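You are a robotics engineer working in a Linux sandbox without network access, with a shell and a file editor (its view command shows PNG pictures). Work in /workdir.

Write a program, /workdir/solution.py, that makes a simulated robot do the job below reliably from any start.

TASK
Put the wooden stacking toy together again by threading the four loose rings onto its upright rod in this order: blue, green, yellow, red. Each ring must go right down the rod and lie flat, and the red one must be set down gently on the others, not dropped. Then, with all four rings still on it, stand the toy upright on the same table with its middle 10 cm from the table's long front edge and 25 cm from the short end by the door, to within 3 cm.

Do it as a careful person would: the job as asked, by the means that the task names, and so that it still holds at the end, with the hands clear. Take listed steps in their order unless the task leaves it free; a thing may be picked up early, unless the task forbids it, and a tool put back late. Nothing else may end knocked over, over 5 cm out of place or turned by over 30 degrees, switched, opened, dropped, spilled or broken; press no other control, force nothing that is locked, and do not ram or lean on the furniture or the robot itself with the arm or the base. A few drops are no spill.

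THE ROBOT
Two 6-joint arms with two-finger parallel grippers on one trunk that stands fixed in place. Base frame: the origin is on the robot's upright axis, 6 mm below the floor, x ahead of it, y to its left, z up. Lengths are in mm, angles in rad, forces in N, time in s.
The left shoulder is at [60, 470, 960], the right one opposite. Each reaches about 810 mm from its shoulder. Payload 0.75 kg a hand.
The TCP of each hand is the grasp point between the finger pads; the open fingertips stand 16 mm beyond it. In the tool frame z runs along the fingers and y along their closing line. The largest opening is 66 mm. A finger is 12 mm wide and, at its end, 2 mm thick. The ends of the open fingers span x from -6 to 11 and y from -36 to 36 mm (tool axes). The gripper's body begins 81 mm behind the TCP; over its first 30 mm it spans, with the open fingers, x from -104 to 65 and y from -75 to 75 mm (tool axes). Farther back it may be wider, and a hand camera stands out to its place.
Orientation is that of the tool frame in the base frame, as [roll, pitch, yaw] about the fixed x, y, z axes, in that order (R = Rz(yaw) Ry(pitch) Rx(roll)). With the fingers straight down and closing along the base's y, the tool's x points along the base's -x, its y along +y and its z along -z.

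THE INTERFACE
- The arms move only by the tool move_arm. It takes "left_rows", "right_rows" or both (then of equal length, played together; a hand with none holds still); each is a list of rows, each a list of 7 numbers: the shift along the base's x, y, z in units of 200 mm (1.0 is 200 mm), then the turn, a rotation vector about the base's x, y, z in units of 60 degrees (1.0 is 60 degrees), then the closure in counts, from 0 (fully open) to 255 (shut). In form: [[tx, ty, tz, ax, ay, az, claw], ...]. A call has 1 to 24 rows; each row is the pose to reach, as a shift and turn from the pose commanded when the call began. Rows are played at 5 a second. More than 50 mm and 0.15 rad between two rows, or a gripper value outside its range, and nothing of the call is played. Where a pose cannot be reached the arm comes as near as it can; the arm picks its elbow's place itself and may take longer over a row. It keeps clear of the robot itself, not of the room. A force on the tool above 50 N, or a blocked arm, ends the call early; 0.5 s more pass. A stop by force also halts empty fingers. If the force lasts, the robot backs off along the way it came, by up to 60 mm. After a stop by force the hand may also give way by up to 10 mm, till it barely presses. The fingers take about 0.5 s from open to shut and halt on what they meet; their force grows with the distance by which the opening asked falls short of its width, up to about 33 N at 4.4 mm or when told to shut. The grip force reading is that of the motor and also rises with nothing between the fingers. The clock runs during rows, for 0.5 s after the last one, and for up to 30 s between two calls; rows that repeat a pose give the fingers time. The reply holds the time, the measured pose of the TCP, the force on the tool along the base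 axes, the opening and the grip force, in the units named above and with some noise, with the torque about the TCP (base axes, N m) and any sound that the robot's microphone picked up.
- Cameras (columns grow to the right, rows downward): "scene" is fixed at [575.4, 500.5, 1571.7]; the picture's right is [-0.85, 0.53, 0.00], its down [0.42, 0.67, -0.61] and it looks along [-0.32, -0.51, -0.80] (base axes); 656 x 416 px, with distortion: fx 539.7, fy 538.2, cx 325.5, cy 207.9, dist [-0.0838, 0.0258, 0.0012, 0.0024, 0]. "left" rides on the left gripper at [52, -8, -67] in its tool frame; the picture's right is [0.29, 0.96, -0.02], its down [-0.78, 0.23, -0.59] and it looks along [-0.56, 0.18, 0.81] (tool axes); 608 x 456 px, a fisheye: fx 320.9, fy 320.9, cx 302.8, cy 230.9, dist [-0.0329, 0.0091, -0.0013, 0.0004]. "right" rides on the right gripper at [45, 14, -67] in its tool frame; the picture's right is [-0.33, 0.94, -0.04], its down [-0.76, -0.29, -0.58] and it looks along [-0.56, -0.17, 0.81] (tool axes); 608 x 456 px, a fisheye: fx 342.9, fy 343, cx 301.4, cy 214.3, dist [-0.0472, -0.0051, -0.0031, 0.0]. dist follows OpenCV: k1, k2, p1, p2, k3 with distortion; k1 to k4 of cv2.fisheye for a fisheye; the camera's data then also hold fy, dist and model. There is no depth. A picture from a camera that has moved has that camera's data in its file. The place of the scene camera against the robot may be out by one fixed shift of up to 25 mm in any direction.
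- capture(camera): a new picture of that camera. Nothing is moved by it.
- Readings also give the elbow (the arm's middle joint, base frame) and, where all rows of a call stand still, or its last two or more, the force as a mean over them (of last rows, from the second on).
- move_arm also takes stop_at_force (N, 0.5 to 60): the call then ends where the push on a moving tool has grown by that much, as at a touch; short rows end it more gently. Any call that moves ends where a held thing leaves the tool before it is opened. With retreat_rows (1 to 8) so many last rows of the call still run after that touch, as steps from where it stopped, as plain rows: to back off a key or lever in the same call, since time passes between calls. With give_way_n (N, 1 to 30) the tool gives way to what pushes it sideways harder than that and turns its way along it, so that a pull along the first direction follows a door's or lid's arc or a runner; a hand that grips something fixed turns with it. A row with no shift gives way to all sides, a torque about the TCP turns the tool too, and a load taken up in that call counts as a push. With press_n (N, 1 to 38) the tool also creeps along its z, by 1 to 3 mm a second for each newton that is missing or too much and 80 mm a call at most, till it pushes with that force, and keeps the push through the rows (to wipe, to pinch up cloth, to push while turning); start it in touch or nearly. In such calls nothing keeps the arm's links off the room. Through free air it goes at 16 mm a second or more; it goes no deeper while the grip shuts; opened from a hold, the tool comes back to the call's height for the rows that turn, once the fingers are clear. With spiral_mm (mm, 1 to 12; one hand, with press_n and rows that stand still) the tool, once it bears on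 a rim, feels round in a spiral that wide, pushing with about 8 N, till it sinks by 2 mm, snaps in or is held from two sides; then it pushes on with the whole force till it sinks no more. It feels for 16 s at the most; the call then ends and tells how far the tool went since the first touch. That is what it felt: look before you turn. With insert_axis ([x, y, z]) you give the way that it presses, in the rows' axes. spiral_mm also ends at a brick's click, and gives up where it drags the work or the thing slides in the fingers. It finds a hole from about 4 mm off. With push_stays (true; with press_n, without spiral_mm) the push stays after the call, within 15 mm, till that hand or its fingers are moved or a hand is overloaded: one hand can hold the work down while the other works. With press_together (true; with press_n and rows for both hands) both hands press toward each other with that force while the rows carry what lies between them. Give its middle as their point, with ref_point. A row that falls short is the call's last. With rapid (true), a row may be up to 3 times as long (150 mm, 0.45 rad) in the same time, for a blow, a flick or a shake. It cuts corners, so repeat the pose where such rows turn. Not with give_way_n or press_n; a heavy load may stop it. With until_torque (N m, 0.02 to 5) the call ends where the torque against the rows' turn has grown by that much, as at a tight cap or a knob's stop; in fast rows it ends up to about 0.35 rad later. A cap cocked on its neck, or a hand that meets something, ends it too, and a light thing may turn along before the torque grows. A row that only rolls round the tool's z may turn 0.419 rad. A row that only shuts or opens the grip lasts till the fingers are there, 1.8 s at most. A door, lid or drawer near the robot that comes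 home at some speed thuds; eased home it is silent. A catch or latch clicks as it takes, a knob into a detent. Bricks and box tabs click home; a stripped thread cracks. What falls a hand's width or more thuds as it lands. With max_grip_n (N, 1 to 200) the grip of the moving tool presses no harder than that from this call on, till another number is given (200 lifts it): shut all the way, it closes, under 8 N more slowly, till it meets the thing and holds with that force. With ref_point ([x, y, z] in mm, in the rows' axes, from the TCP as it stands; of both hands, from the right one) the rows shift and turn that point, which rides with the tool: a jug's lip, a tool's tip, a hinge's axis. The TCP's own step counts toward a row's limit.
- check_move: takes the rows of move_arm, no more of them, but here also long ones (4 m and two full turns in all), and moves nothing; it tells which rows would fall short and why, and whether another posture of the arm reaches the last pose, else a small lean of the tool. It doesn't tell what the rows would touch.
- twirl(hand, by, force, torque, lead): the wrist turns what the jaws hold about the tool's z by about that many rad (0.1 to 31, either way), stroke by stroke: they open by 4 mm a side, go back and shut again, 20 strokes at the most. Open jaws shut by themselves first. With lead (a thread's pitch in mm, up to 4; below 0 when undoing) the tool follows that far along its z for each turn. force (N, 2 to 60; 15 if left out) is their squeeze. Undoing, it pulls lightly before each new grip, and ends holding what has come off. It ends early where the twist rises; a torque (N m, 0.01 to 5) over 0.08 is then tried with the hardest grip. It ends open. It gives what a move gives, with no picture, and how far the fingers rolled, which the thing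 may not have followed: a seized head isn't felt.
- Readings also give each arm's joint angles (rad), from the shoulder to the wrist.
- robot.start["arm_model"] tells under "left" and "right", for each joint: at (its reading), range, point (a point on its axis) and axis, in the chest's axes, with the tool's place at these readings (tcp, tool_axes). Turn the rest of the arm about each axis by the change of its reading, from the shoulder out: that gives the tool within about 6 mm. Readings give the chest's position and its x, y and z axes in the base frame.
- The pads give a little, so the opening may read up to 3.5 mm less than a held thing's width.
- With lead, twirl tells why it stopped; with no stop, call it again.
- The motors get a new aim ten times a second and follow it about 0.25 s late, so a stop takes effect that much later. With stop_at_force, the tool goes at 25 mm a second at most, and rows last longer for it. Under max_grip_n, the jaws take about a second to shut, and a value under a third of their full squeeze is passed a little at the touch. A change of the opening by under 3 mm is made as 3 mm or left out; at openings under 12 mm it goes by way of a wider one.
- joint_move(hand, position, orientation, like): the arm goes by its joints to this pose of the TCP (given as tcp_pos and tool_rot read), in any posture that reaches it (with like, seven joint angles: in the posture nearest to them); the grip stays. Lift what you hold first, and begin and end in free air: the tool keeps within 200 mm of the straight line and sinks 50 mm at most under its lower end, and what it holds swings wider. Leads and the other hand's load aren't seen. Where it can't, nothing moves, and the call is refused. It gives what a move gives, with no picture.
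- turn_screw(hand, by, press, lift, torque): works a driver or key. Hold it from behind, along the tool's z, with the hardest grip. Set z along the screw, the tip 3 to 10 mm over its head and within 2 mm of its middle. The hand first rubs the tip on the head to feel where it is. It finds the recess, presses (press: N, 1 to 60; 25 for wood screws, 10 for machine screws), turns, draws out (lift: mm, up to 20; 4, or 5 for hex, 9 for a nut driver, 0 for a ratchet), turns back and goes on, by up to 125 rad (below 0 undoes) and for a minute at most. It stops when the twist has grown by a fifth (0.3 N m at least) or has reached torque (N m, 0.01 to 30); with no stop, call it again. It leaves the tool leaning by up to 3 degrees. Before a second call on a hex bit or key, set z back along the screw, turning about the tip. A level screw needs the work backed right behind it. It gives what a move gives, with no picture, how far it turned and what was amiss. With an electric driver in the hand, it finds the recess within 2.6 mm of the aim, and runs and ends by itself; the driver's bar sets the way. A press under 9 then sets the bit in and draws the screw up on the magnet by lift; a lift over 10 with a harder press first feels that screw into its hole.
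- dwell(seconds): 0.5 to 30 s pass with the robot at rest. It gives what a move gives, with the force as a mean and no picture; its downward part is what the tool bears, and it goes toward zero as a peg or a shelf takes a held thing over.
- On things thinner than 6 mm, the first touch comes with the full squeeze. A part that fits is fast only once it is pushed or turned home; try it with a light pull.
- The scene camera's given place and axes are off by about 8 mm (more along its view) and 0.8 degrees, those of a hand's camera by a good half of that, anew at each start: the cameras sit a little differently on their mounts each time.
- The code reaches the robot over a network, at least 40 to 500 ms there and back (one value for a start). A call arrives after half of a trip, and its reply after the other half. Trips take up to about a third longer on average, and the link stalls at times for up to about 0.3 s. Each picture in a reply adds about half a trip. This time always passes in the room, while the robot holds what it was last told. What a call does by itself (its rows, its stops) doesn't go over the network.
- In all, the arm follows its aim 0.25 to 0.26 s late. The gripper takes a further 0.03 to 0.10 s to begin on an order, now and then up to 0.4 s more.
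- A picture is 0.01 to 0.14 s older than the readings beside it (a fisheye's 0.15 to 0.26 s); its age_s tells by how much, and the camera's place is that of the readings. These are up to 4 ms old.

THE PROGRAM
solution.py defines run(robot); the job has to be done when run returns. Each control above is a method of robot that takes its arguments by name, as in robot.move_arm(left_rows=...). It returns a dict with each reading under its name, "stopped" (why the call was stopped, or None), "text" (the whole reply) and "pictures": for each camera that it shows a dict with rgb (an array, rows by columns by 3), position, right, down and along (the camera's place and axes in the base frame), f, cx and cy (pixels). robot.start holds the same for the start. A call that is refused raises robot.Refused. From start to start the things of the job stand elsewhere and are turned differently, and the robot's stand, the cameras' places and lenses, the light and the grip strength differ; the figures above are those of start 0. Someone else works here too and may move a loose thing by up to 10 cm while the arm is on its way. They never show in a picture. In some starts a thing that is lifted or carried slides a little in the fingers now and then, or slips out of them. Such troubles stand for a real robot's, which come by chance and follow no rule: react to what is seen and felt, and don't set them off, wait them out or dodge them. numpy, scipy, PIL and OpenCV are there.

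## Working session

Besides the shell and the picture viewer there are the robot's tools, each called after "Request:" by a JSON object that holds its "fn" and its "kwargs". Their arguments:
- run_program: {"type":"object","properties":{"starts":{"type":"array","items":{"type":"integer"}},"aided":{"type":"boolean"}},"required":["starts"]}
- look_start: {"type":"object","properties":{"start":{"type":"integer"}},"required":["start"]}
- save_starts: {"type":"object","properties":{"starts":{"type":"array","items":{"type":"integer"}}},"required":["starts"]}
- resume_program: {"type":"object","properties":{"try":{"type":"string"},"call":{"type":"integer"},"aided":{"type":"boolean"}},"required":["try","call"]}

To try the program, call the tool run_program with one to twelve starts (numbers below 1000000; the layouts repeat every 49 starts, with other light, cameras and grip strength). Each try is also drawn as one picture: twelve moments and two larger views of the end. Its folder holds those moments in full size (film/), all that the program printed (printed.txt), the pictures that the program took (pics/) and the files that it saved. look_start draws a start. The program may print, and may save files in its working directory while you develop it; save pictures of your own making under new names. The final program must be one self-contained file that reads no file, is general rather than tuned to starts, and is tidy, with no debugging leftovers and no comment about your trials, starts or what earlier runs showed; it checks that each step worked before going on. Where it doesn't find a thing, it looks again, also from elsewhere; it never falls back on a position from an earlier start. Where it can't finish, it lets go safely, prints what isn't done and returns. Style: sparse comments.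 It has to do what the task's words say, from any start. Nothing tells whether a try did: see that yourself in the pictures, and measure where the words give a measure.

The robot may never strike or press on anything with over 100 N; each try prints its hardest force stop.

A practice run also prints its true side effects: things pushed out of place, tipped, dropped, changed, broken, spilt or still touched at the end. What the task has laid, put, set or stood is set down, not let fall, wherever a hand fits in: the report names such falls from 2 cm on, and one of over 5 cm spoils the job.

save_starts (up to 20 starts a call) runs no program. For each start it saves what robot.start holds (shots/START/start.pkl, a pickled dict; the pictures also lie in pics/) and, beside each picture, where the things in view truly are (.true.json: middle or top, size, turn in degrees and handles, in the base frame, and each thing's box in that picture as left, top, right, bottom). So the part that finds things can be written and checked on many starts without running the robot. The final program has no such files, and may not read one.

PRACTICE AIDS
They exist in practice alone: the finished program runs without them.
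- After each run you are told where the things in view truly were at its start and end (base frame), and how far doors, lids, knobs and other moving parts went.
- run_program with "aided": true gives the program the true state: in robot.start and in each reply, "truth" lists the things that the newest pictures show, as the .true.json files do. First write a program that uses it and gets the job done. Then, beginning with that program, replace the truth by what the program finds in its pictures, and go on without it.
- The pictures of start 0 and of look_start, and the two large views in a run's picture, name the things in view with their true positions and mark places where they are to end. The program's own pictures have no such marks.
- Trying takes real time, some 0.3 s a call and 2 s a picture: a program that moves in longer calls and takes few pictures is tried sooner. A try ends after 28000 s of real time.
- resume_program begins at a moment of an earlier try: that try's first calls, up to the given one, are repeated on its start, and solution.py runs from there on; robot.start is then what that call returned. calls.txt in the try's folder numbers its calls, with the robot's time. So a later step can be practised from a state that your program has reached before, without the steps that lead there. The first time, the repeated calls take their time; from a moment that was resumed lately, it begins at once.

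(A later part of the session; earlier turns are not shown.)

Request:
{"fn": "run_program", "kwargs": {"starts": [1,4,9,13,41,38], "aided": true}}

```text
start 1: the program ran to its end; ended at 110 s after 62 calls; force stops 0; side effects: none; picture: runs/032_start1/film.png
truly, at the start (base frame, mm): blue ring middle [384.0, 90.0, 763.0], turned 135.0 degrees; stacking rings middle [282.0, 187.0, 821.0], turned -145.0 degrees; green ring middle [456.0, 9.0, 763.0], turned 135.0 degrees; yellow ring middle [572.0, -66.0, 763.0], turned -33.0 degrees; red ring middle [509.0, 118.0, 763.0], turned -21.0 degrees; press table top [1047.0, -148.0, 752.0], turned -45.0 degrees; heat press platen middle [714.0, 318.0, 1030.0], turned to 49.9 degrees (shut 0.0, open 50.0); heat press middle [715.0, 284.0, 834.0], turned -45.0 degrees; dial middle [673.0, 564.0, 801.0], turned to 0.0 degrees (shut 0.0, open 355.0); press timer middle [673.0, 564.0, 770.0], turned -77.0 degrees
truly, at the end (base frame, mm): blue ring middle [369.0, 235.0, 776.0], turned 147.0 degrees; stacking rings middle [370.0, 234.0, 821.0], turned -130.0 degrees; green ring middle [456.0, 9.0, 763.0], turned 135.0 degrees; yellow ring middle [572.0, -66.0, 763.0], turned -33.0 degrees; red ring middle [509.0, 118.0, 763.0], turned -21.0 degrees; press table top [1047.0, -148.0, 752.0], turned -45.0 degrees; heat press platen middle [714.0, 318.0, 1030.0], turned to 49.9 degrees (shut 0.0, open 50.0); heat press power switch middle [690.0, 60.0, 833.0], turned to -0.0 degrees (shut 0.0, open 48.0); heat press middle [715.0, 284.0, 834.0], turned -45.0 degrees
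truly, parts that move: heat press platen turns from 0 (shut) to 50 (open) degrees: 49.9 at the start, 49.9 to 49.9 on the way, 49.9 at the end; dial turns from 0 (shut) to 355 (open) degrees: 0 at the start, 0 to 0 on the way, 0 at the end; heat press power switch turns from 0 (shut) to 48 (open) degrees: -0 at the start, -0 to -0 on the way, -0 at the end
SHOVE [47. 57.] [ 74. 153.]

       ~~~~^^
  File "solution.py", line 1398, in <lambda>
    self.persist(lambda: self.stack(colour), colour)
                         ~~~~~~~~~~^^^^^^^^
  File "solution.py", line 1526, in _shove_stack
    job.persist(job.move_toy, 'toy'); GOAL = keep; W.expect_toy(old)
                                                   ^^^^^^^^^^^^
AttributeError: 'World' object has no attribute 'expect_toy'

start 4: the program ran to its end; ended at 107 s after 62 calls; force stops 0; side effects: none; picture: runs/032_start4/film.png
truly, at the start (base frame, mm): blue ring middle [422.0, 90.0, 751.0], turned 135.0 degrees; stacking rings middle [349.0, 191.0, 807.0], turned 146.0 degrees; green ring middle [492.0, 13.0, 751.0], turned 135.0 degrees; yellow ring middle [589.0, -84.0, 751.0], turned 50.0 degrees; red ring middle [520.0, 128.0, 751.0], turned 47.0 degrees; press table top [1061.0, -128.0, 741.0], turned -45.0 degrees; heat press platen middle [738.0, 315.0, 1009.0], turned to 49.9 degrees (shut 0.0, open 50.0); heat press middle [740.0, 283.0, 819.0], turned -45.0 degrees
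truly, at the end (base frame, mm): blue ring middle [421.0, 264.0, 764.0], turned 144.0 degrees; stacking rings middle [422.0, 264.0, 807.0], turned 153.0 degrees; green ring middle [492.0, 13.0, 751.0], turned 135.0 degrees; yellow ring middle [589.0, -84.0, 751.0], turned 50.0 degrees; red ring middle [520.0, 128.0, 751.0], turned 47.0 degrees; heat press platen middle [738.0, 315.0, 1009.0], turned to 49.9 degrees (shut 0.0, open 50.0); heat press power switch middle [717.0, 66.0, 819.0], turned to -0.0 degrees (shut 0.0, open 48.0); heat press middle [740.0, 283.0, 819.0], turned -45.0 degrees
truly, parts that move: heat press platen turns from 0 (shut) to 50 (open) degrees: 49.9 at the start, 49.9 to 49.9 on the way, 49.9 at the end; heat press power switch turns from 0 (shut) to 48 (open) degrees: -0 at the start, -0 to -0 on the way, -0 at the end; dial turns from 0 (shut) to 355 (open) degrees: 0 at the start, 0 to 0 on the way, 0 at the end
SHOVE [61. 79.] [ 59. 179.]

       ~~~~^^
  File "solution.py", line 1398, in <lambda>
    self.persist(lambda: self.stack(colour), colour)
                         ~~~~~~~~~~^^^^^^^^
  File "solution.py", line 1526, in _shove_stack
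    job.persist(job.move_toy, 'toy'); GOAL = keep; W.expect_toy(old)
                                                   ^^^^^^^^^^^^
AttributeError: 'World' object has no attribute 'expect_toy'

start 9: the program ran to its end; ended at 124 s after 63 calls; force stops 0; side effects: none; picture: runs/032_start9/film.png
truly, at the start (base frame, mm): blue ring middle [363.0, -196.0, 776.0], turned 95.0 degrees; stacking rings middle [372.0, -45.0, 835.0], turned -97.0 degrees; green ring middle [367.0, -307.0, 776.0], turned 95.0 degrees; yellow ring middle [428.0, -427.0, 776.0], turned 135.0 degrees; red ring middle [479.0, -258.0, 776.0], turned 110.0 degrees; press table top [736.0, -818.0, 765.0], turned -85.0 degrees; heat press power switch middle [591.0, -418.0, 848.0], turned to -0.0 degrees (shut 0.0, open 48.0); taped coaster middle [428.0, -598.0, 767.0], turned 96.0 degrees
truly, at the end (base frame, mm): blue ring middle [381.0, -143.0, 790.0], turned 98.0 degrees; stacking rings middle [382.0, -142.0, 835.0], turned -104.0 degrees; green ring middle [367.0, -307.0, 776.0], turned 95.0 degrees; yellow ring middle [428.0, -427.0, 776.0], turned 135.0 degrees; red ring middle [479.0, -258.0, 776.0], turned 110.0 degrees; press table top [736.0, -818.0, 765.0], turned -85.0 degrees; heat press power switch middle [591.0, -418.0, 848.0], turned to -0.0 degrees (shut 0.0, open 48.0)
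truly, parts that move: heat press power switch turns from 0 (shut) to 48 (open) degrees: -0 at the start, -0 to -0 on the way, -0 at the end; heat press platen turns from 0 (shut) to 50 (open) degrees: 49.9 at the start, 49.9 to 49.9 on the way, 49.9 at the end
SHOVE [44. 84.] [144.  85.]

       ~~~~^^
  File "solution.py", line 1398, in <lambda>
    self.persist(lambda: self.stack(colour), colour)
                         ~~~~~~~~~~^^^^^^^^
  File "solution.py", line 1526, in _shove_stack
    job.persist(job.move_toy, 'toy'); GOAL = keep; W.expect_toy(old)
                                                   ^^^^^^^^^^^^
AttributeError: 'World' object has no attribute 'expect_toy'

start 13: the program ran to its end; ended at 106 s after 62 calls; force stops 0; side effects: none; picture: runs/032_start13/film.png
truly, at the start (base frame, mm): blue ring middle [442.0, 54.0, 770.0], turned 130.0 degrees; stacking rings middle [380.0, 184.0, 827.0], turned 123.0 degrees; green ring middle [507.0, -31.0, 770.0], turned 130.0 degrees; yellow ring middle [574.0, -98.0, 770.0], turned 114.0 degrees; red ring middle [577.0, 76.0, 770.0], turned 62.0 degrees; press table top [1078.0, -233.0, 759.0], turned -50.0 degrees
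truly, at the end (base frame, mm): blue ring middle [463.0, 241.0, 783.0], turned 149.0 degrees; stacking rings middle [462.0, 242.0, 827.0], turned 135.0 degrees; green ring middle [507.0, -31.0, 770.0], turned 130.0 degrees; yellow ring middle [574.0, -98.0, 770.0], turned 114.0 degrees; red ring middle [577.0, 76.0, 770.0], turned 62.0 degrees; heat press platen middle [788.0, 255.0, 1036.0], turned to 49.9 degrees (shut 0.0, open 50.0); heat press power switch middle [742.0, 0.0, 840.0], turned to -0.0 degrees (shut 0.0, open 48.0); heat press middle [787.0, 221.0, 840.0], turned -50.0 degrees
truly, parts that move: heat press platen turns from 0 (shut) to 50 (open) degrees: 49.9 at the start, 49.9 to 49.9 on the way, 49.9 at the end; heat press power switch turns from 0 (shut) to 48 (open) degrees: -0 at the start, -0 to -0 on the way, -0 at the end
SHOVE [50. 95.] [ 55. 195.]

       ~~~~^^
  File "solution.py", line 1398, in <lambda>
    self.persist(lambda: self.stack(colour), colour)
                         ~~~~~~~~~~^^^^^^^^
  File "solution.py", line 1526, in _shove_stack
    job.persist(job.move_toy, 'toy'); GOAL = keep; W.expect_toy(old)
                                                   ^^^^^^^^^^^^
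AttributeError: 'World' object has no attribute 'expect_toy'

start 41: the program ran to its end; ended at 111 s after 64 calls; force stops 0; side effects: none; picture: runs/032_start41/film.png
truly, at the start (base frame, mm): blue ring middle [392.0, -212.0, 749.0], turned 90.0 degrees; stacking rings middle [409.0, -82.0, 806.0], turned 102.0 degrees; green ring middle [388.0, -320.0, 749.0], turned 90.0 degrees; yellow ring middle [423.0, -429.0, 749.0], turned -101.0 degrees; red ring middle [505.0, -265.0, 749.0], turned -113.0 degrees; heat press power switch middle [595.0, -445.0, 818.0], turned to -0.0 degrees (shut 0.0, open 48.0); taped coaster middle [441.0, -548.0, 740.0], turned 109.0 degrees; wrapped mug middle [441.0, -688.0, 786.0], turned -134.0 degrees
truly, at the end (base frame, mm): blue ring middle [507.0, -83.0, 762.0], turned 89.0 degrees; stacking rings middle [508.0, -85.0, 806.0], turned 94.0 degrees; green ring middle [388.0, -320.0, 749.0], turned 90.0 degrees; yellow ring middle [423.0, -429.0, 749.0], turned -101.0 degrees; red ring middle [505.0, -265.0, 749.0], turned -113.0 degrees; heat press platen middle [789.0, -279.0, 1012.0], turned to 49.9 degrees (shut 0.0, open 50.0); heat press power switch middle [595.0, -445.0, 818.0], turned to -0.0 degrees (shut 0.0, open 48.0); heat press middle [767.0, -304.0, 818.0], turned -90.0 degrees
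truly, parts that move: heat press power switch turns from 0 (shut) to 48 (open) degrees: -0 at the start, -0 to -0 on the way, -0 at the end; heat press platen turns from 0 (shut) to 50 (open) degrees: 49.9 at the start, 49.9 to 49.9 on the way, 49.9 at the end
SHOVE [58. 78.] [ 62. 178.]

       ~~~~^^
  File "solution.py", line 1398, in <lambda>
    self.persist(lambda: self.stack(colour), colour)
                         ~~~~~~~~~~^^^^^^^^
  File "solution.py", line 1526, in _shove_stack
    job.persist(job.move_toy, 'toy'); GOAL = keep; W.expect_toy(old)
                                                   ^^^^^^^^^^^^
AttributeError: 'World' object has no attribute 'expect_toy'

start 38: the program ran to its end; ended at 128 s after 62 calls; force stops 0; side effects: none; picture: runs/032_start38/film.png
truly, at the start (base frame, mm): blue ring middle [460.0, -1.0, 778.0], turned 140.0 degrees; stacking rings middle [381.0, 95.0, 836.0], turned 140.0 degrees; green ring middle [540.0, -75.0, 778.0], turned 140.0 degrees; yellow ring middle [623.0, -154.0, 778.0], turned 51.0 degrees; red ring middle [565.0, 50.0, 778.0], turned 40.0 degrees; press table top [1149.0, -177.0, 767.0], turned -40.0 degrees
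truly, at the end (base frame, mm): blue ring middle [440.0, 177.0, 791.0], turned 150.0 degrees; stacking rings middle [438.0, 178.0, 836.0], turned 151.0 degrees; green ring middle [540.0, -75.0, 778.0], turned 140.0 degrees; yellow ring middle [623.0, -154.0, 778.0], turned 51.0 degrees; red ring middle [565.0, 50.0, 778.0], turned 40.0 degrees; press table top [1149.0, -177.0, 767.0], turned -40.0 degrees; heat press platen middle [771.0, 259.0, 1046.0], turned to 49.9 degrees (shut 0.0, open 50.0)
truly, parts that move: heat press platen turns from 0 (shut) to 50 (open) degrees: 49.9 at the start, 49.9 to 49.9 on the way, 49.9 at the end; heat press power switch turns from 0 (shut) to 48 (open) degrees: -0 at the start, -0 to -0 on the way, -0 at the end
SHOVE [70. 83.] [ 58. 183.]

       ~~~~^^
  File "solution.py", line 1398, in <lambda>
    self.persist(lambda: self.stack(colour), colour)
                         ~~~~~~~~~~^^^^^^^^
  File "solution.py", line 1526, in _shove_stack
    job.persist(job.move_toy, 'toy'); GOAL = keep; W.expect_toy(old)
                                                   ^^^^^^^^^^^^
AttributeError: 'World' object has no attribute 'expect_toy'
```

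```bash
cd /workdir/dev && ls -la && cat build.sh && cat shove.py
```

```text
total 39128
drwxr-xr-x 2 agent agent    4096 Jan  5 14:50 .
drwxr-xr-x 8 agent agent    4096 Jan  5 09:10 ..
-rw-r--r-- 1 agent agent     730 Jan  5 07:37 a1.py
-rw-r--r-- 1 agent agent    1128 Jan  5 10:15 a10.py
-rw-r--r-- 1 agent agent    1028 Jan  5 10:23 a11.py
-rw-r--r-- 1 agent agent    3019 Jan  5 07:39 a2.py
-rw-r--r-- 1 agent agent    1503 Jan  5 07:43 a3.py
-rw-r--r-- 1 agent agent    4142 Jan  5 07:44 a4.py
-rw-r--r-- 1 agent agent    4206 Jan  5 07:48 a5.py
-rw-r--r-- 1 agent agent     548 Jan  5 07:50 a6.py
-rw-r--r-- 1 agent agent    2985 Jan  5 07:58 a7.py
-rw-r--r-- 1 agent agent     425 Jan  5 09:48 a8.py
-rw-r--r-- 1 agent agent     723 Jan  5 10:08 a9.py
-rwxr-xr-x 1 agent agent     311 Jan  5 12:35 build.sh
-rw-r--r-- 1 agent agent     797 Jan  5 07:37 common.py
-rw-r--r-- 1 agent agent     855 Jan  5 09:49 e1.py
-rw-r--r-- 1 agent agent    3062 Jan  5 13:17 e10.py
-rw-r--r-- 1 agent agent    3587 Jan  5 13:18 e11.py
-rw-r--r-- 1 agent agent    2859 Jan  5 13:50 e12.py
-rw-r--r-- 1 agent agent    3417 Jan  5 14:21 e13.py
-rw-r--r-- 1 agent agent    1010 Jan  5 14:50 e14.py
-rw-r--r-- 1 agent agent    2868 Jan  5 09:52 e2.py
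-rw-r--r-- 1 agent agent    1555 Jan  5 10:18 e3.py
-rw-r--r-- 1 agent agent    8054 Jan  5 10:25 e4.py
-rw-r--r-- 1 agent agent    2268 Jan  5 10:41 e5.py
-rw-r--r-- 1 agent agent    8885 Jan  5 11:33 e6.py
-rw-r--r-- 1 agent agent     865 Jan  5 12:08 e7.py
-rw-r--r-- 1 agent agent   10020 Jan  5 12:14 e8.py
-rw-r--r-- 1 agent agent    1820 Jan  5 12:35 e9.py
-rw-r--r-- 1 agent agent     594 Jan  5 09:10 ed.py
-rw-r--r-- 1 agent agent     998 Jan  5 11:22 env.py
-rw-r--r-- 1 agent agent    1132 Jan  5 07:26 exp1.py
-rw-r--r-- 1 agent agent    1821 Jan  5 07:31 exp2.py
-rw-r--r-- 1 agent agent    1171 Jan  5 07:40 exp3.py
-rw-r--r-- 1 agent agent    5358 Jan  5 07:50 exp4.py
-rw-r--r-- 1 agent agent    1766 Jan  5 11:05 exp5.py
-rw-r--r-- 1 agent agent    2196 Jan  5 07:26 exp_base.py
-rw-r--r-- 1 agent agent     414 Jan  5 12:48 goal.py
-rw-r--r-- 1 agent agent     554 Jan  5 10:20 held.py
-rw-r--r-- 1 agent agent     389 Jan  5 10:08 jl.py
-rw-r--r-- 1 agent agent    1227 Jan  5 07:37 kin.py
-rw-r--r-- 1 agent agent    2509 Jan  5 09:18 lib.py
-rw-r--r-- 1 agent agent 2703676 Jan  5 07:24 m_left0.png
-rw-r--r-- 1 agent agent 2748640 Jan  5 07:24 m_left1.png
-rw-r--r-- 1 agent agent 2847643 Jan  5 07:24 m_left2.png
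-rw-r--r-- 1 agent agent 2800585 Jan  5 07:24 m_left3.png
-rw-r--r-- 1 agent agent 2810830 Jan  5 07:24 m_right0.png
-rw-r--r-- 1 agent agent 2926761 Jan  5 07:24 m_right1.png
-rw-r--r-- 1 agent agent 2904333 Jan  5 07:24 m_right2.png
-rw-r--r-- 1 agent agent 2922876 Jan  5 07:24 m_right3.png
-rw-r--r-- 1 agent agent 2965152 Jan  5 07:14 m_scene0.png
-rw-r--r-- 1 agent agent 2989138 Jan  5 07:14 m_scene1.png
-rw-r--r-- 1 agent agent 3038304 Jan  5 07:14 m_scene2.png
-rw-r--r-- 1 agent agent 2967904 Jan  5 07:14 m_scene3.png
-rw-r--r-- 1 agent agent     572 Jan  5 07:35 mont.py
-rw-r--r-- 1 agent agent     756 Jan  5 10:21 o1.txt
-rw-r--r-- 1 agent agent     750 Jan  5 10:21 o2.txt
-rw-r--r-- 1 agent agent    3026 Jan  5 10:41 p1_base.py
-rw-r--r-- 1 agent agent    9559 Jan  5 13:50 p2_arm.py
-rw-r--r-- 1 agent agent   11706 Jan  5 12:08 p3_view.py
-rw-r--r-- 1 agent agent   14012 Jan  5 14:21 p4_world.py
-rw-r--r-- 1 agent agent   28559 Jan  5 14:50 p5_job.py
-rw-r--r-- 1 agent agent    3934 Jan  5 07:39 poses.pkl
-rw-r--r-- 1 agent agent   66862 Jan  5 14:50 prog.py
-rw-r--r-- 1 agent agent   63165 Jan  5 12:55 prog_022.py
-rw-r--r-- 1 agent agent     935 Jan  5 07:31 rec.py
-rw-r--r-- 1 agent agent    1238 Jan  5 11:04 rel.py
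-rw-r--r-- 1 agent agent     848 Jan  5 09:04 replay.py
-rw-r--r-- 1 agent agent     657 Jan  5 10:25 score.py
-rw-r--r-- 1 agent agent     829 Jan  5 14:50 shove.py
-rw-r--r-- 1 agent agent     943 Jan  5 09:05 show.py
-rw-r--r-- 1 agent agent    1017 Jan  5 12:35 slip.py
-rw-r--r-- 1 agent agent     993 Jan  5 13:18 slip2.py
-rw-r--r-- 1 agent agent     780 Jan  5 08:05 t1.py
-rw-r--r-- 1 agent agent     970 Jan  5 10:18 t10.py
-rw-r--r-- 1 agent agent    2373 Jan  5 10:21 t11.py
-rw-r--r-- 1 agent agent    1115 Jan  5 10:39 t12.py
-rw-r--r-- 1 agent agent    1943 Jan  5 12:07 t13.py
-rw-r--r-- 1 agent agent    1062 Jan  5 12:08 t14.py
-rw-r--r-- 1 agent agent     552 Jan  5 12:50 t15.py
-rw-r--r-- 1 agent agent     934 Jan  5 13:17 t16.py
-rw-r--r-- 1 agent agent     887 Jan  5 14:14 t17.py
-rw-r--r-- 1 agent agent     458 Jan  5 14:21 t18.py
-rw-r--r-- 1 agent agent     838 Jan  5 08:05 t2.py
-rw-r--r-- 1 agent agent    1261 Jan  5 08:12 t3.py
-rw-r--r-- 1 agent agent    2050 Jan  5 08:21 t4.py
-rw-r--r-- 1 agent agent    1397 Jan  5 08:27 t5.py
-rw-r--r-- 1 agent agent    1840 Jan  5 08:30 t6.py
-rw-r--r-- 1 agent agent     641 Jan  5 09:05 t7.py
-rw-r--r-- 1 agent agent    2441 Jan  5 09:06 t8.py
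-rw-r--r-- 1 agent agent     990 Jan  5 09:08 t9.py
-rw-r--r-- 1 agent agent     661 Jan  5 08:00 t_scene.py
-rw-r--r-- 1 agent agent    5379 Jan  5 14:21 trace.py
-rw-r--r-- 1 agent agent     614 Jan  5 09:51 track.py
-rw-r--r-- 1 agent agent    2343 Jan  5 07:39 vis0.py
-rw-r--r-- 1 agent agent 2436138 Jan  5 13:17 z.png
-rw-r--r-- 1 agent agent 2416308 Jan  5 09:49 z1.png
#!/bin/sh
cd /workdir/dev; cat p1_base.py p3_view.py p2_arm.py p4_world.py p5_job.py > prog.py
if [ "$1" = final ]; then cp prog.py ../solution.py; else cat prog.py trace.py $1 > ../solution.py; fi
python3 -m py_compile ../solution.py && wc -l prog.py; awk 'length>120{print "long line "FNR": "length}' prog.py


class _K: done = False
_stack = Job.stack
def _shove_stack(job, colour):
    global GOAL
    W = job.world
    if colour == 'green' and not _K.done:
        _K.done = True
        r = np.random.default_rng(int(abs(np.sum(job.robot.start['left_tcp_pos'])) * 10)); old = W.where('toy'); uv = (old - W.corner) @ W.sides.T
        for _ in range(99):
            a = r.choice([r.uniform(1.2, 1.9), r.uniform(1.2, 1.9), r.uniform(-0.4, 1.2)]); to = uv + 100 * np.array([np.cos(a), np.sin(a)])
            if to.min() > 40 and all(apart(W.on_table(to), W.where(c)) > 62 + W.radius(c) for c in ORDER[1:]): break
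        keep, GOAL = GOAL, to; print('SHOVE', uv.round(), to.round()); _log('SHOVE', uv, to)
        job.persist(job.move_toy, 'toy'); GOAL = keep; W.expect_toy(old)
    return _stack(job, colour)
Job.stack = _shove_stack
```

```bash
cd /workdir/dev && cat p5_job.py
```

```text
class Grip:
    """How a thing sits in the fingers: its foot and axes in the tool frame, and the opening to come in with.

    The rod and the red ring fit between the fingers. The wider rings are taken by their wall, one finger in the hole.
    """

    def __init__(self, world, name, tilt, side):
        self.name, self.tilt, self.side = name, tilt, side
        size, thick = world.scale[0], THICK * world.scale[2]
        if name == "toy":
            self.width, self.opening = 2 * ROD * size, 50.0
            tip = [16 * tilt - 1, 0, ROD_TOP * world.scale[2] - 28]
        elif name == "red":
            self.width, self.opening = 2 * world.radius(name), OPEN
            tip = [8 * tilt - 0.5, 0, 3.5]
        else:
            hole = HOLE * size - 3
            self.width = world.radius(name) - hole
            self.opening = self.width + 13
            tip = [13 * tilt - 1, -side * (hole + self.width / 2), 0.46 * thick]
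        R = pointing(0.0, tilt)
        self.foot, self.axes = TIP - (tip + 5 * np.sin(tilt) * UP) @ R, R.T
        self.meant = self.foot, self.axes
        depth = 28 if name == "toy" else thick - tip[2]
        self.entry = np.array([-tip[0], 0, depth + 6]) @ R
        self.taken_from = world.where(name)
        self.unseen = 0

    def pose(self, foot, azimuth):
        R = levelled(pointing(azimuth, 0.0), self.axes[:, 2])
        return foot - R @ self.foot, R

    @property
    def tip_height(self):
        """Of the fingertips above the thing's foot."""
        return (TIP - self.foot) @ self.axes[:, 2] - 5 * abs(self.axes[0, 2])


class Job:
    EASY_TILT, THREADING_TILT, UTMOST_TILT = np.radians([12, 27, 45])
    HOVER = 38.0
    SURVEY = ((0.0, 400, 0.0), (1.2, 380, 0.0), (0.6, 330, 0.3), (-0.3, 330, 0.25), (-1.0, 350, 0.0))
    SIDE_LOOKS = ((0, 80, 25), (-25, 95, 35), (0, 170, 50), (-60, 110, 70), (0, 120, 60), (-70, 50, 90),
                  (20, 80, 100), (0, 90, 25))  # of a held ring from the rod's top: ahead, aside, above
    FREE_STRIP, CLUTTER = 228.0, 95.0  # depth of the table's clear front part; height of what stands behind it
    FREE_AIR = 300.0  # depth of the clear space above that

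    def __init__(self, robot):
        self.robot = robot
        self.arms = [Arm(robot, side) for side in ("left", "right")]
        self.world = World(self.arms)
        self.parked = set()
        self.blocked = []  # places and azimuths at which the fingers did not get down

    # Planning

    def nearest_arm(self, place):
        return min(self.arms, key=lambda arm: apart(arm.shoulder, place))

    def clearance(self, points, but):
        x, z = points[..., 0], points[..., 2]
        gaps = [np.maximum(x - DECK_FRONT, z - DECK_TOP), z - self.world.height(0) + 8]
        for foot, radius, height in self.world.solids(but):
            gaps.append(np.maximum(apart(points, foot) - radius, z - foot[2] - height) - 8 * (height > 110))
        return np.min(gaps)

    def approach(self, arm, grip, foot):
        """The best azimuth for holding a thing at this place, as (cost, azimuth)."""
        hull, options = arm.hull(grip.opening), []
        on_rod = apart(foot, self.world.where("toy")) < ROD
        for swing in np.radians(np.arange(-100, 101, 20)):
            azimuth = bearing(foot - arm.shoulder) + swing
            p, R = grip.pose(foot, azimuth)
            points = np.vstack([arm.within_reach(p + lift * UP, R) + hull @ R.T for lift in (0, 100)])
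            gap = self.clearance(points, "toy" if on_rod else grip.name)
            low = points[points[:, 2] < self.world.height(self.CLUTTER)]
            beyond = np.max(self.world.depth(low) - self.FREE_STRIP, initial=0)
            failures = sum(apart(at, foot) < 30 and abs(tried - azimuth) < 0.2 for at, tried in self.blocked)
            if gap > 0:
                options.append((10 * abs(swing) + 2 * max(11 - gap, 0) + 0.3 * beyond + 3 * failures ** 2, azimuth))
        for cost, azimuth in sorted(options):
            p, R = grip.pose(foot, azimuth)
            if arm.reaches(p, R) and arm.reaches(p + self.HOVER * UP, R):
                return cost, azimuth
        return np.inf, None

    def plan(self, arm, name, target, most_tilt):
        """The best grip for taking a thing from where it is to the target, or None."""
        best, least = None, np.inf
        roomy = self.world.sides[1] * np.sign(self.FREE_AIR / 2 - self.world.depth(target))
        for tilt in np.arange(0, most_tilt + 0.01, np.radians(3)):
            for side in (0,) if name in ("red", "toy") else (1, -1):
                grip = Grip(self.world, name, tilt, side)
                cost = 60 * abs(tilt - self.EASY_TILT)
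                if cost < least:
                    cost += sum(self.approach(arm, grip, place)[0] for place in (self.world.where(name), target))
                    cost += 2 - 2 * heading(bearing(target - arm.shoulder) + side * np.pi / 2) @ roomy
                if cost < least:
                    best, least = grip, cost
        return best

    def room(self, colour, spots):
        """The gap that would be left around a ring at these places."""
        world = self.world
        gaps = [apart(spots, foot) - radius for foot, radius, _ in world.solids(but=colour)]
        return np.min(gaps + [self.FREE_STRIP + 10 - world.depth(spots)], 0) - world.radius(colour)

    def free_spots(self, colour, cost, least_gap=12):
        """Places on the table with room for a ring and the fingers, the cheapest first."""
        spots = self.world.on_table(list(itertools.product(range(70, 421, 15), range(70, 191, 15))))
        gap = self.room(colour, spots)
        costs = cost(spots) + 2 * np.maximum(45 - gap, 0)
        return [spots[i] for i in costs.argsort() if gap[i] > least_gap]

    # Moving

    def load(self, arm):
        """Points on the underside of what the hand holds, in the tool frame."""
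        if not arm.grip:
            return np.empty((0, 3))
        return arm.grip.foot + (self.world.radius(arm.grip.name) - RIM / 2) * around(12) @ arm.grip.axes.T

    def overreach(self, arm, p, R):
        """How far the hand would stick out of the clear space above the table's front part."""
        return max(self.world.depth(p + arm.hull(OPEN) @ R.T).max() - self.FREE_AIR, 0)

    def way_is_clear(self, arm, p, R):
        """Whether the straight way to a pose passes everything, over the table's front part."""
        start, axes = arm.pose
        points = np.vstack([arm.hull(arm.width), self.load(arm)])
        swept = np.linspace(start + points @ axes.T, p + points @ R.T, 12)
        low = swept[swept[..., 2] < self.world.height(self.CLUTTER)]
        return self.clearance(swept, None) > 6 and (self.world.depth(low) < self.FREE_STRIP).all()

    def cruise(self, arm, p, R):
        """The pose above p in which the hand and its load pass over the rod."""
        lowest = (np.vstack([arm.hull(OPEN), self.load(arm)]) @ R[2]).min()
        return arm.within_reach(at_height(p, max(p[2], self.world.height(ROD_TOP) + 22 - lowest)), R), R

    def travel(self, arm, p, R):
        """Go to a pose by way of a safe height, with the other arm out of the way."""
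        for other in self.arms:
            if other is not arm:
                self.park(other)
        self.parked.discard(arm)
        self.fly(arm, p, R)

    def fly(self, arm, p, R):
        for at, axes in (self.cruise(arm, *arm.pose), self.cruise(arm, p, R), (p, R)):
            if np.linalg.norm(at - arm.pose[0]) > 6 or np.linalg.norm(rotvec_of(axes @ arm.pose[1].T)) > 0.05:
                arm.go(at, axes, 22.0 if arm.grip else 36.0)

    def park(self, arm):
        if arm not in self.parked:
            place = arm.shoulder * [1, 0.9, 1] + [190, 0, 130]
            self.fly(arm, place, pointing(bearing(place - arm.shoulder), 0.0))
            self.parked.add(arm)

    # Looking

    def viewpoint(self, arm, target, swing, height, least_tilt=0.0):
        """A pose that shows the target clear of the fingers, with the camera that high above the table."""
        for tilt, share in itertools.product(np.arange(least_tilt, 0.9, 0.1), (1.0, 0.6, 0.3)):
            R = pointing(bearing(target - arm.shoulder) + swing * share, tilt)
            ray = R @ arm.camera_axes @ [0, -0.3, 1]
            p = target + ray * (self.world.height(0) + height - target[2]) / ray[2] - R @ arm.camera_at
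            if not self.overreach(arm, p, R) and arm.reaches(p, R):
                return p, R
        raise Trouble("no place to look from is in reach")

    def look(self, arm):
        return self.world.observe(arm.capture())

    def glance(self, colours):
        """Rough places of rings from the scene camera."""
        world = self.world
        for arm in self.arms:
            self.park(arm)
        view = View(self.robot.capture(camera="scene")["pictures"]["scene"])
        grid = disc(np.array([430.0, 0.0, world.height(0)]), 620, 4.0)
        grid = grid[(grid[:, 0] > 170) & (grid[:, 0] < 750) & (world.depth(grid) < self.FREE_STRIP + 20)]
        found = {colour: world.seek_ring(view, colour, grid + world.level(colour) * UP, 5.0) for colour in colours}
        return {colour: place for colour, (place, score) in found.items() if score > 0.25}

    def survey(self, arm, target):
        """Look at a place from several sides, which also tells the arm's errors."""
        views = []
        for swing, height, tilt in self.SURVEY:
            self.travel(arm, *self.viewpoint(arm, target, swing * np.sign(arm.shoulder[1]), height, tilt))
            views.append(arm.capture())
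        arm.find_fingers(views)
        for view, doubt in zip(views + views[:2], (30, 12, 8, 5, 4, 2, 2)):
            self.world.observe(view, doubt)
        if self.world.corner is not None:
            self.world.find_corner()

    def calibrate(self, arm, target):
        for shift in (0, 1, -1):
            self.survey(arm, target + [-20 * abs(shift), 60 * shift, 0])
            if arm.calibrated:
                return
        raise Trouble(f"the {arm.side} camera does not show the fingers")

    def circle(self, arm, name):
        """Pictures of a thing from several sides."""
        for swing, height in ((0.0, 290), (0.8, 300), (-0.7, 300), (1.4, 350)):
            target = self.world.where(name) + 50 * UP * (name == "toy")
            self.travel(arm, *self.viewpoint(arm, target, swing * np.sign(arm.shoulder[1]), height, 0.1))
            yield arm.capture()

    def confirm(self, arm, name):
        """Look at a thing until two pictures agree on its place."""
        for view in self.circle(arm, name):
            seen = self.world.observe(view)
            on_rod = name != self.world.top_ring or self.world.times_seen("toy")
            if name in seen and self.world.times_seen(name) > 1 and on_rod:
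                return True
        return False

    def arm_for(self, place):
        arm = self.nearest_arm(place)
        if not arm.calibrated:
            self.calibrate(arm, place)
        return arm

    def expect_toy(self, place):
        for name in {"toy", self.world.top_ring} - {None}:
            self.world.things[name] = Thing(name, place, self.world.level(name))

    def find_toy(self, arm, near):
        """Search widely for the toy: by its top ring, or by its outline while it is bare."""
        world = self.world
        for shift in (120, -120, 220, 0):
            if world.stacked:
                self.expect_toy(self.glance([world.top_ring]).get(world.top_ring, near))
            else:
                self.expect_toy(world.seek_toy(world.views[-5:], near, 320)[0])
            if self.confirm(arm, world.top_ring or "toy"):
                return
            self.survey(arm, near + [-0.5 * shift, shift, 0])
        raise Lost("the toy was not found")

    def lies_on_toy(self, arm, colour):
        """Look whether the next ring lies flat on the stack, and count it if so."""
        world = self.world
        views, things = list(world.views), dict(world.things)
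        world.stacked += 1
        self.expect_toy(world.where("toy"))
        try:
            if self.confirm(arm, colour):
                return True
        except Trouble as trouble:
            print(f"Could not look at the toy: {trouble}.")
        world.stacked -= 1
        world.views, world.things = views, things
        world.adjust(2)
        return False

    def find_raised_hole(self, arm, colour):
        """The hole of a loose ring that several pictures show resting on something, else None."""
        world, holes = self.world, []
        for view in self.circle(arm, colour):
            world.observe(view)
            hole = world.sight_askew(view, colour)
            if hole is not None and apart(hole, world.where("toy")) > 30:
                holes.append(hole)
                agreeing = [other for other in holes if np.linalg.norm(other - hole) < 8]
                if len(agreeing) > 2:
                    return np.mean(agreeing, 0)
        return None

    def likely_places(self, colour):
        """Where a ring was last, where the scene camera shows it, then all along the table's front."""
        yield self.world.where(colour)
        yield from self.glance([colour]).values()
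        yield from self.world.on_table([(along, 130) for along in (100, 270, 440)])

    def find_ring(self, colour):
        world = self.world
        for place in self.likely_places(colour):
            arm = self.arm_for(place)
            if apart(place, world.where("toy")) < 40 and self.lies_on_toy(arm, colour):
                return
            world.things[colour] = Thing(colour, place)
            hole = self.find_raised_hole(arm, colour)
            if (hole is None or self.lay_flat(arm, colour, hole)) and self.confirm(arm, colour):
                return
        raise Lost(f"the {colour} ring was not found lying on the table")

    def find_again(self, name):
        world = self.world
        if name not in ("toy", world.top_ring):
            self.find_ring(name)
        place = world.where("toy")
        arm = self.arm_for(place)
        if not self.confirm(arm, world.top_ring or "toy"):
            self.find_toy(arm, place)

    def explore(self):
        world, places = self.world, {}
        for _ in range(3):
            if len(places) < len(ORDER):
                places.update(self.glance(ORDER))
        near = next(iter(places.values()), np.array([400.0, 0.0, world.height(0)]))
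        world.things.update({colour: Thing(colour, places.get(colour, near)) for colour in ORDER})
        arm = self.nearest_arm(near + [0, 80, 0])
        self.calibrate(arm, near)
        self.find_toy(arm, near)
        for shift in (0, 100, -60):
            if world.find_corner():
                return True
            self.survey(arm, world.where("toy") - [0, shift, 0])
        raise Lost("the table's edges were not seen")

    # Handling

    def take(self, arm, grip):
        """Grip a thing, after a last look from just above it, and lift it if it is a ring."""
        world, name = self.world, grip.name
        sign = world.top_ring if name == "toy" else name
        planned = world.where(name)
        azimuth = self.approach(arm, grip, planned)[1]
        p, R = grip.pose(planned, azimuth)
        entry = R @ grip.entry
        self.travel(arm, arm.within_reach(p + entry + 24 * UP, R), R)
        arm.open_to(grip.opening)
        for shift in (0, 10, -10):
            arm.go(p + entry + 14 * UP + shift * R[:, 1], R, 5.0)
            if sign in self.look(arm):
                break
        else:
            raise Unseen(f"the {title(name)} is not under the hand")
        if apart(world.where(name), planned) > 12:
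            raise Trouble(f"the {title(name)} has moved")
        p = grip.pose(world.where(name), azimuth)[0]
        arm.settle(p + entry, R, 4.0)
        arm.go(p, R, 4.0, free=False)
        if np.linalg.norm(arm.pose[0] - p) > 4:
            arm.go(p, R, 3.0, free=False)
        if arm.pose[0][2] - p[2] > 4:
            self.blocked.append((planned, azimuth))
            raise Trouble(f"the fingers did not get down around the {title(name)}")
        arm.open_to(0)
        if not -7 < arm.width - grip.width < 7:
            raise Trouble(f"the fingers missed the {title(name)}")
        arm.grip, grip.width = grip, arm.width
        if name != "toy":
            del world.things[name]
            arm.go(p + self.HOVER * UP, R, 8.0)
            self.check_hold(arm)

    def check_hold(self, arm):
        if arm.width < arm.grip.width / 2:
            raise Trouble(f"the {title(arm.grip.name)} slipped out")

    def withdraw(self, arm):
        arm.grip = None
        p, R = arm.pose
        arm.go(arm.within_reach(p + 45 * UP, R), R, 8.0, free=False)
        arm.claw = 0.0

    def set_down(self, arm, spot):
        """Lay the held ring on the table, with the hand tilted as it was when it took the ring."""
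        grip, level = arm.grip, copy.copy(arm.grip)
        level.foot, level.axes = grip.meant
        azimuth = self.approach(arm, level, spot)[1]
        if azimuth is None:
            return False
        p, R = level.pose(spot, azimuth)
        if not self.way_is_clear(arm, p + self.HOVER * UP, R):
            self.travel(arm, p + self.HOVER * UP, R)
        arm.go(p + self.HOVER * UP, R, 15.0)
        self.look(arm)
        self.check_hold(arm)
        if self.room(grip.name, spot) < 3 and apart(spot, grip.taken_from) > 1:
            return False
        droop = max(spot[2] - p[2] - (self.load(arm) @ R[2]).min(), 0)
        arm.go(p + (droop + 8) * UP, R, 6.0)
        for press in (1, 3, 5):
            arm.go(p + (0.6 * droop - press) * UP, R, 3.0, free=False)
            arm.open_to(grip.width + 12)
            arm.go(p + 17 * UP, R, 6.0, free=False)
            if not self.world.hangs(arm.capture(), grip):
                break
        self.world.things[grip.name] = Thing(grip.name, spot)
        self.withdraw(arm)
        return True

    def lay_flat(self, arm, colour, hole):
        """Draw a ring that rests on something onto the bare table, with the shut fingers in its hole."""
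        spots = [spot for spot in self.free_spots(colour, lambda spots: apart(spots, hole), 1)
                 if self.room(colour, np.linspace(hole, spot, 9)).argmin() == 0]
        for spot, tilt in itertools.product(spots[:5], np.radians([6, 18, -15, 30, -27])):
            probe = Grip(self.world, colour, tilt, 0)
            probe.opening = 0.0
            azimuth = self.approach(arm, probe, hole - THICK * UP)[1]
            if azimuth is None:
                continue
            R = pointing(azimuth, tilt)
            start, end = hole - 10 * UP - R @ TIP, spot + (THICK - 10) * UP - R @ TIP
            if arm.reaches(end, R):
                self.travel(arm, start + self.HOVER * UP, R)
                arm.open_to(0)
                arm.settle(start + 20 * UP, R)
                arm.go(start, R, 4.0, free=False)
                if arm.pose[0][2] - start[2] > 6:
                    raise Unseen(f"the fingers did not get into the {colour} ring")
                arm.go(end, R, 5.0, free=False)
                self.world.things[colour] = Thing(colour, spot)
                self.withdraw(arm)
                return True
        return False

    def bring_nearer(self, colour, threader):
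        """Move a ring to where the threading arm gets at it."""
        world = self.world
        place = world.where(colour)
        for arm in sorted(self.arms, key=lambda arm: apart(arm.shoulder, place)):
            def cost(spots):
                stretch = sum(np.maximum(apart(spots, which.shoulder) - easy, 0) ** 2
                              for which, easy in ((threader, 580), (arm, 620)))
                return stretch / 50 + 0.1 * apart(spots, place) + 99 * (apart(spots, place) < 30)

            for spot in self.free_spots(colour, cost)[:12:3]:
                grip = self.plan(arm, colour, spot, self.UTMOST_TILT)
                if grip and not arm.calibrated:
                    return self.calibrate(arm, (place + spot) / 2)
                if grip:
                    self.take(arm, grip)
                    if not self.set_down(arm, spot):
                        raise Trouble(f"there is no room for the {colour} ring")
                    return
        raise Unseen(f"no hand gets at the {colour} ring")

    def over_rod(self, lift):
        return at_height(self.world.where("toy"), self.world.height(ROD_TOP) + lift)

    def aim_at_rod(self, arm):
        """Bring the held ring just above the rod, seeing the rod from beside it and the toy from above."""
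        world, grip = self.world, arm.grip
        sign = world.top_ring or "toy"
        for ahead, aside, lift in self.SIDE_LOOKS:
            azimuth = self.approach(arm, grip, self.over_rod(-10))[1]
            if azimuth is None:
                raise Trouble("the rod is out of reach")
            side = grip.side or np.sign(arm.shoulder[1])
            offset = ahead * heading(azimuth) + aside * side * heading(azimuth + np.pi / 2)
            p, R = grip.pose(self.over_rod(lift) + offset, azimuth)
            p -= self.overreach(arm, p, R) * world.sides[1]
            self.travel(arm, arm.within_reach(p, R), R)
            seen = self.look(arm)
            self.check_ring(arm)
            if sign in seen and world.times_seen(sign) > 1:
                arm.go(*grip.pose(self.over_rod(22), azimuth), 18.0)
                arm.go(*grip.pose(self.over_rod(9), azimuth), 5.0)
                if self.lined_up(arm, 8):
                    arm.settle(*grip.pose(self.over_rod(3), azimuth))
                    return azimuth
        raise Trouble("the rod was not seen")

    def lined_up(self, arm, within):
        """Look whether the held ring's hole is over the rod."""
        view = arm.capture()
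        seen = self.world.observe(view)
        self.check_ring(arm)
        p, R = arm.pose
        return (arm.grip.name in seen and (self.world.top_ring in seen or self.world.toy_shows(view))
                and apart(p + R @ arm.grip.foot, self.world.where("toy")) < within)

    def check_ring(self, arm):
        self.check_hold(arm)
        grip = arm.grip
        if grip.unseen > 2 or angle_between(grip.axes[:, 2], grip.meant[1][:, 2]) > 0.35:
            raise Trouble(f"the {grip.name} ring hangs askew")

    def thread(self, arm):
        world, grip = self.world, arm.grip
        azimuth = self.aim_at_rod(arm)
        seat = at_height(world.where("toy"), world.height(BASE_TOP + THICK * world.stacked))
        p, R = grip.pose(self.over_rod(-np.clip(grip.tip_height - 1, 7, 11) if grip.side else -12), azimuth)
        arm.go(p, R, 3.0, free=False)
        if arm.pose[0][2] - p[2] > 4.5 or not self.lined_up(arm, 6):
            raise Trouble(f"the {grip.name} ring did not go onto the rod")
        if not grip.side:
            arm.go(*grip.pose(seat + 6 * UP, azimuth), 4.0, free=False)
            self.look(arm)
            p = at_height(p, seat[2] - (R @ grip.foot)[2])
            arm.go(p - 2.5 * UP, R, 1.2, free=False)
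            self.check_hold(arm)
            if arm.pose[0][2] - p[2] > 3:
                raise Trouble(f"the {grip.name} ring sticks on the rod")
        arm.open_to(grip.width + 7 if grip.side else OPEN)
        if grip.side and world.hangs(arm.capture(), grip):
            arm.open_to(0)
            if arm.width > grip.width / 2:
                raise Trouble(f"the {grip.name} ring stuck to the finger")
        world.things[grip.name] = Thing(grip.name, seat)
        self.withdraw(arm)
        if not self.lies_on_toy(arm, grip.name):
            raise Unseen(f"the {grip.name} ring does not lie on the toy")

    def stack(self, colour):
        world = self.world
        if not (world.times_seen(colour) or self.confirm(self.arm_for(world.where(colour)), colour)):
            self.find_ring(colour)
        if colour == world.top_ring:
            return True
        arm = self.nearest_arm(world.where("toy"))
        if not arm.calibrated:
            return self.calibrate(arm, world.where("toy"))
        grip = self.plan(arm, colour, self.over_rod(-10), self.THREADING_TILT)
        if not grip:
            return self.bring_nearer(colour, arm)
        self.take(arm, grip)
        self.thread(arm)
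        return True

    def move_toy(self):
        world = self.world
        goal, place = world.on_table(GOAL), world.where("toy")
        if apart(goal, place) < 8:
            return True
        arms = sorted(self.arms, key=lambda arm: apart(arm.shoulder, (place + goal) / 2) + 60 * (not arm.calibrated))
        for share, arm in itertools.product((1.0, 0.75, 0.5), arms):
            target = at_height(place + (goal - place) * share, world.height(0))
            grip = self.plan(arm, "toy", target, self.UTMOST_TILT)
            if grip:
                break
        else:
            raise Unseen("no hand gets at the toy")
        if not arm.calibrated:
            return self.calibrate(arm, place)
        self.take(arm, grip)
        p, R = arm.pose
        arm.go(p + 15 * UP, R, 3.0, free=False)
        p, R = grip.pose(target, self.approach(arm, grip, target)[1])
        arm.go(p + 15 * UP, R, 10.0, free=False)
        self.check_hold(arm)
        arm.go(p + 5 * UP, R, 3.0, free=False)
        arm.go(p - 4 * UP, R, 1.5, free=False)
        self.expect_toy(target)
        arm.open_to(grip.opening)
        self.withdraw(arm)
        if not self.confirm(arm, world.top_ring):
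            raise Unseen("the toy does not stand where it was set down")
        return False

    def let_go(self):
        """Set down whatever is held and lift the hands."""
        world = self.world
        for arm in set(self.arms) - self.parked:
            grip, (p, R) = arm.grip, arm.pose
            if grip:
                arm.open_to(0)
            holds = grip and arm.width > grip.width / 2
            if holds and grip.name != "toy":
                self.put_back(arm)
                continue
            if holds:
                arm.go(at_height(p, world.height(0) - (R @ grip.foot)[2] - 3), R, 2.0, free=False)
            if grip and grip.name == "toy":
                self.expect_toy(p + R @ grip.foot)
            elif grip:
                world.things[grip.name] = Thing(grip.name, p + R @ grip.foot)
            arm.grip = None
            arm.open_to(max(arm.width + 12, 30))
            if p[2] < world.height(ROD_TOP) + 20:
                self.withdraw(arm)

    def put_back(self, arm):
        grip = arm.grip
        arm.go(*self.cruise(arm, *arm.pose), 8.0, free=False)
        spots = [at_height(grip.taken_from, self.world.height(0))]
        spots += self.free_spots(grip.name, lambda spots: np.abs(apart(spots, arm.shoulder) - 480))
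        if not any(self.set_down(arm, spot) for spot in spots):
            raise Trouble(f"there is no room for the {grip.name} ring")

    def persist(self, step, name):
        """Repeat a step until it is done, clearing up and looking afresh after each trouble."""
        troubled = lost = False
        for _ in range(10):
            try:
                if troubled:
                    self.let_go()
                if lost:
                    self.find_again(name)
                troubled = lost = False
                if step():
                    return
            except Trouble as trouble:
                print(f"Trying again: {trouble}.")
                troubled = True
                lost = lost or isinstance(trouble, Unseen) or any(arm.grip for arm in self.arms)
        raise Lost(f"too many tries with the {title(name)}")

    def work(self):
        self.persist(self.explore, "toy")
        for colour in ORDER:
            self.persist(lambda: self.stack(colour), colour)
        self.world.find_corner()
        self.persist(self.move_toy, "toy")

    def clear_hands(self):
        for _ in range(3):
            try:
                self.let_go()
                for arm in self.arms:
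                    self.park(arm)
                return
            except Trouble as trouble:
                print(f"The hands are not clear yet: {trouble}.")


def run(robot):
    job = Job(robot)
    try:
        job.work()
        print("Done: all four rings are on the toy, and it stands at its place.")
    except (Trouble, Lost) as trouble:
        left = [f"thread the {colour} ring" for colour in ORDER[job.world.stacked:]] + ["stand the toy at its place"]
        print(f"Stopped: {trouble}. Not done: {', '.join(left)}.")
    job.clear_hands()
```

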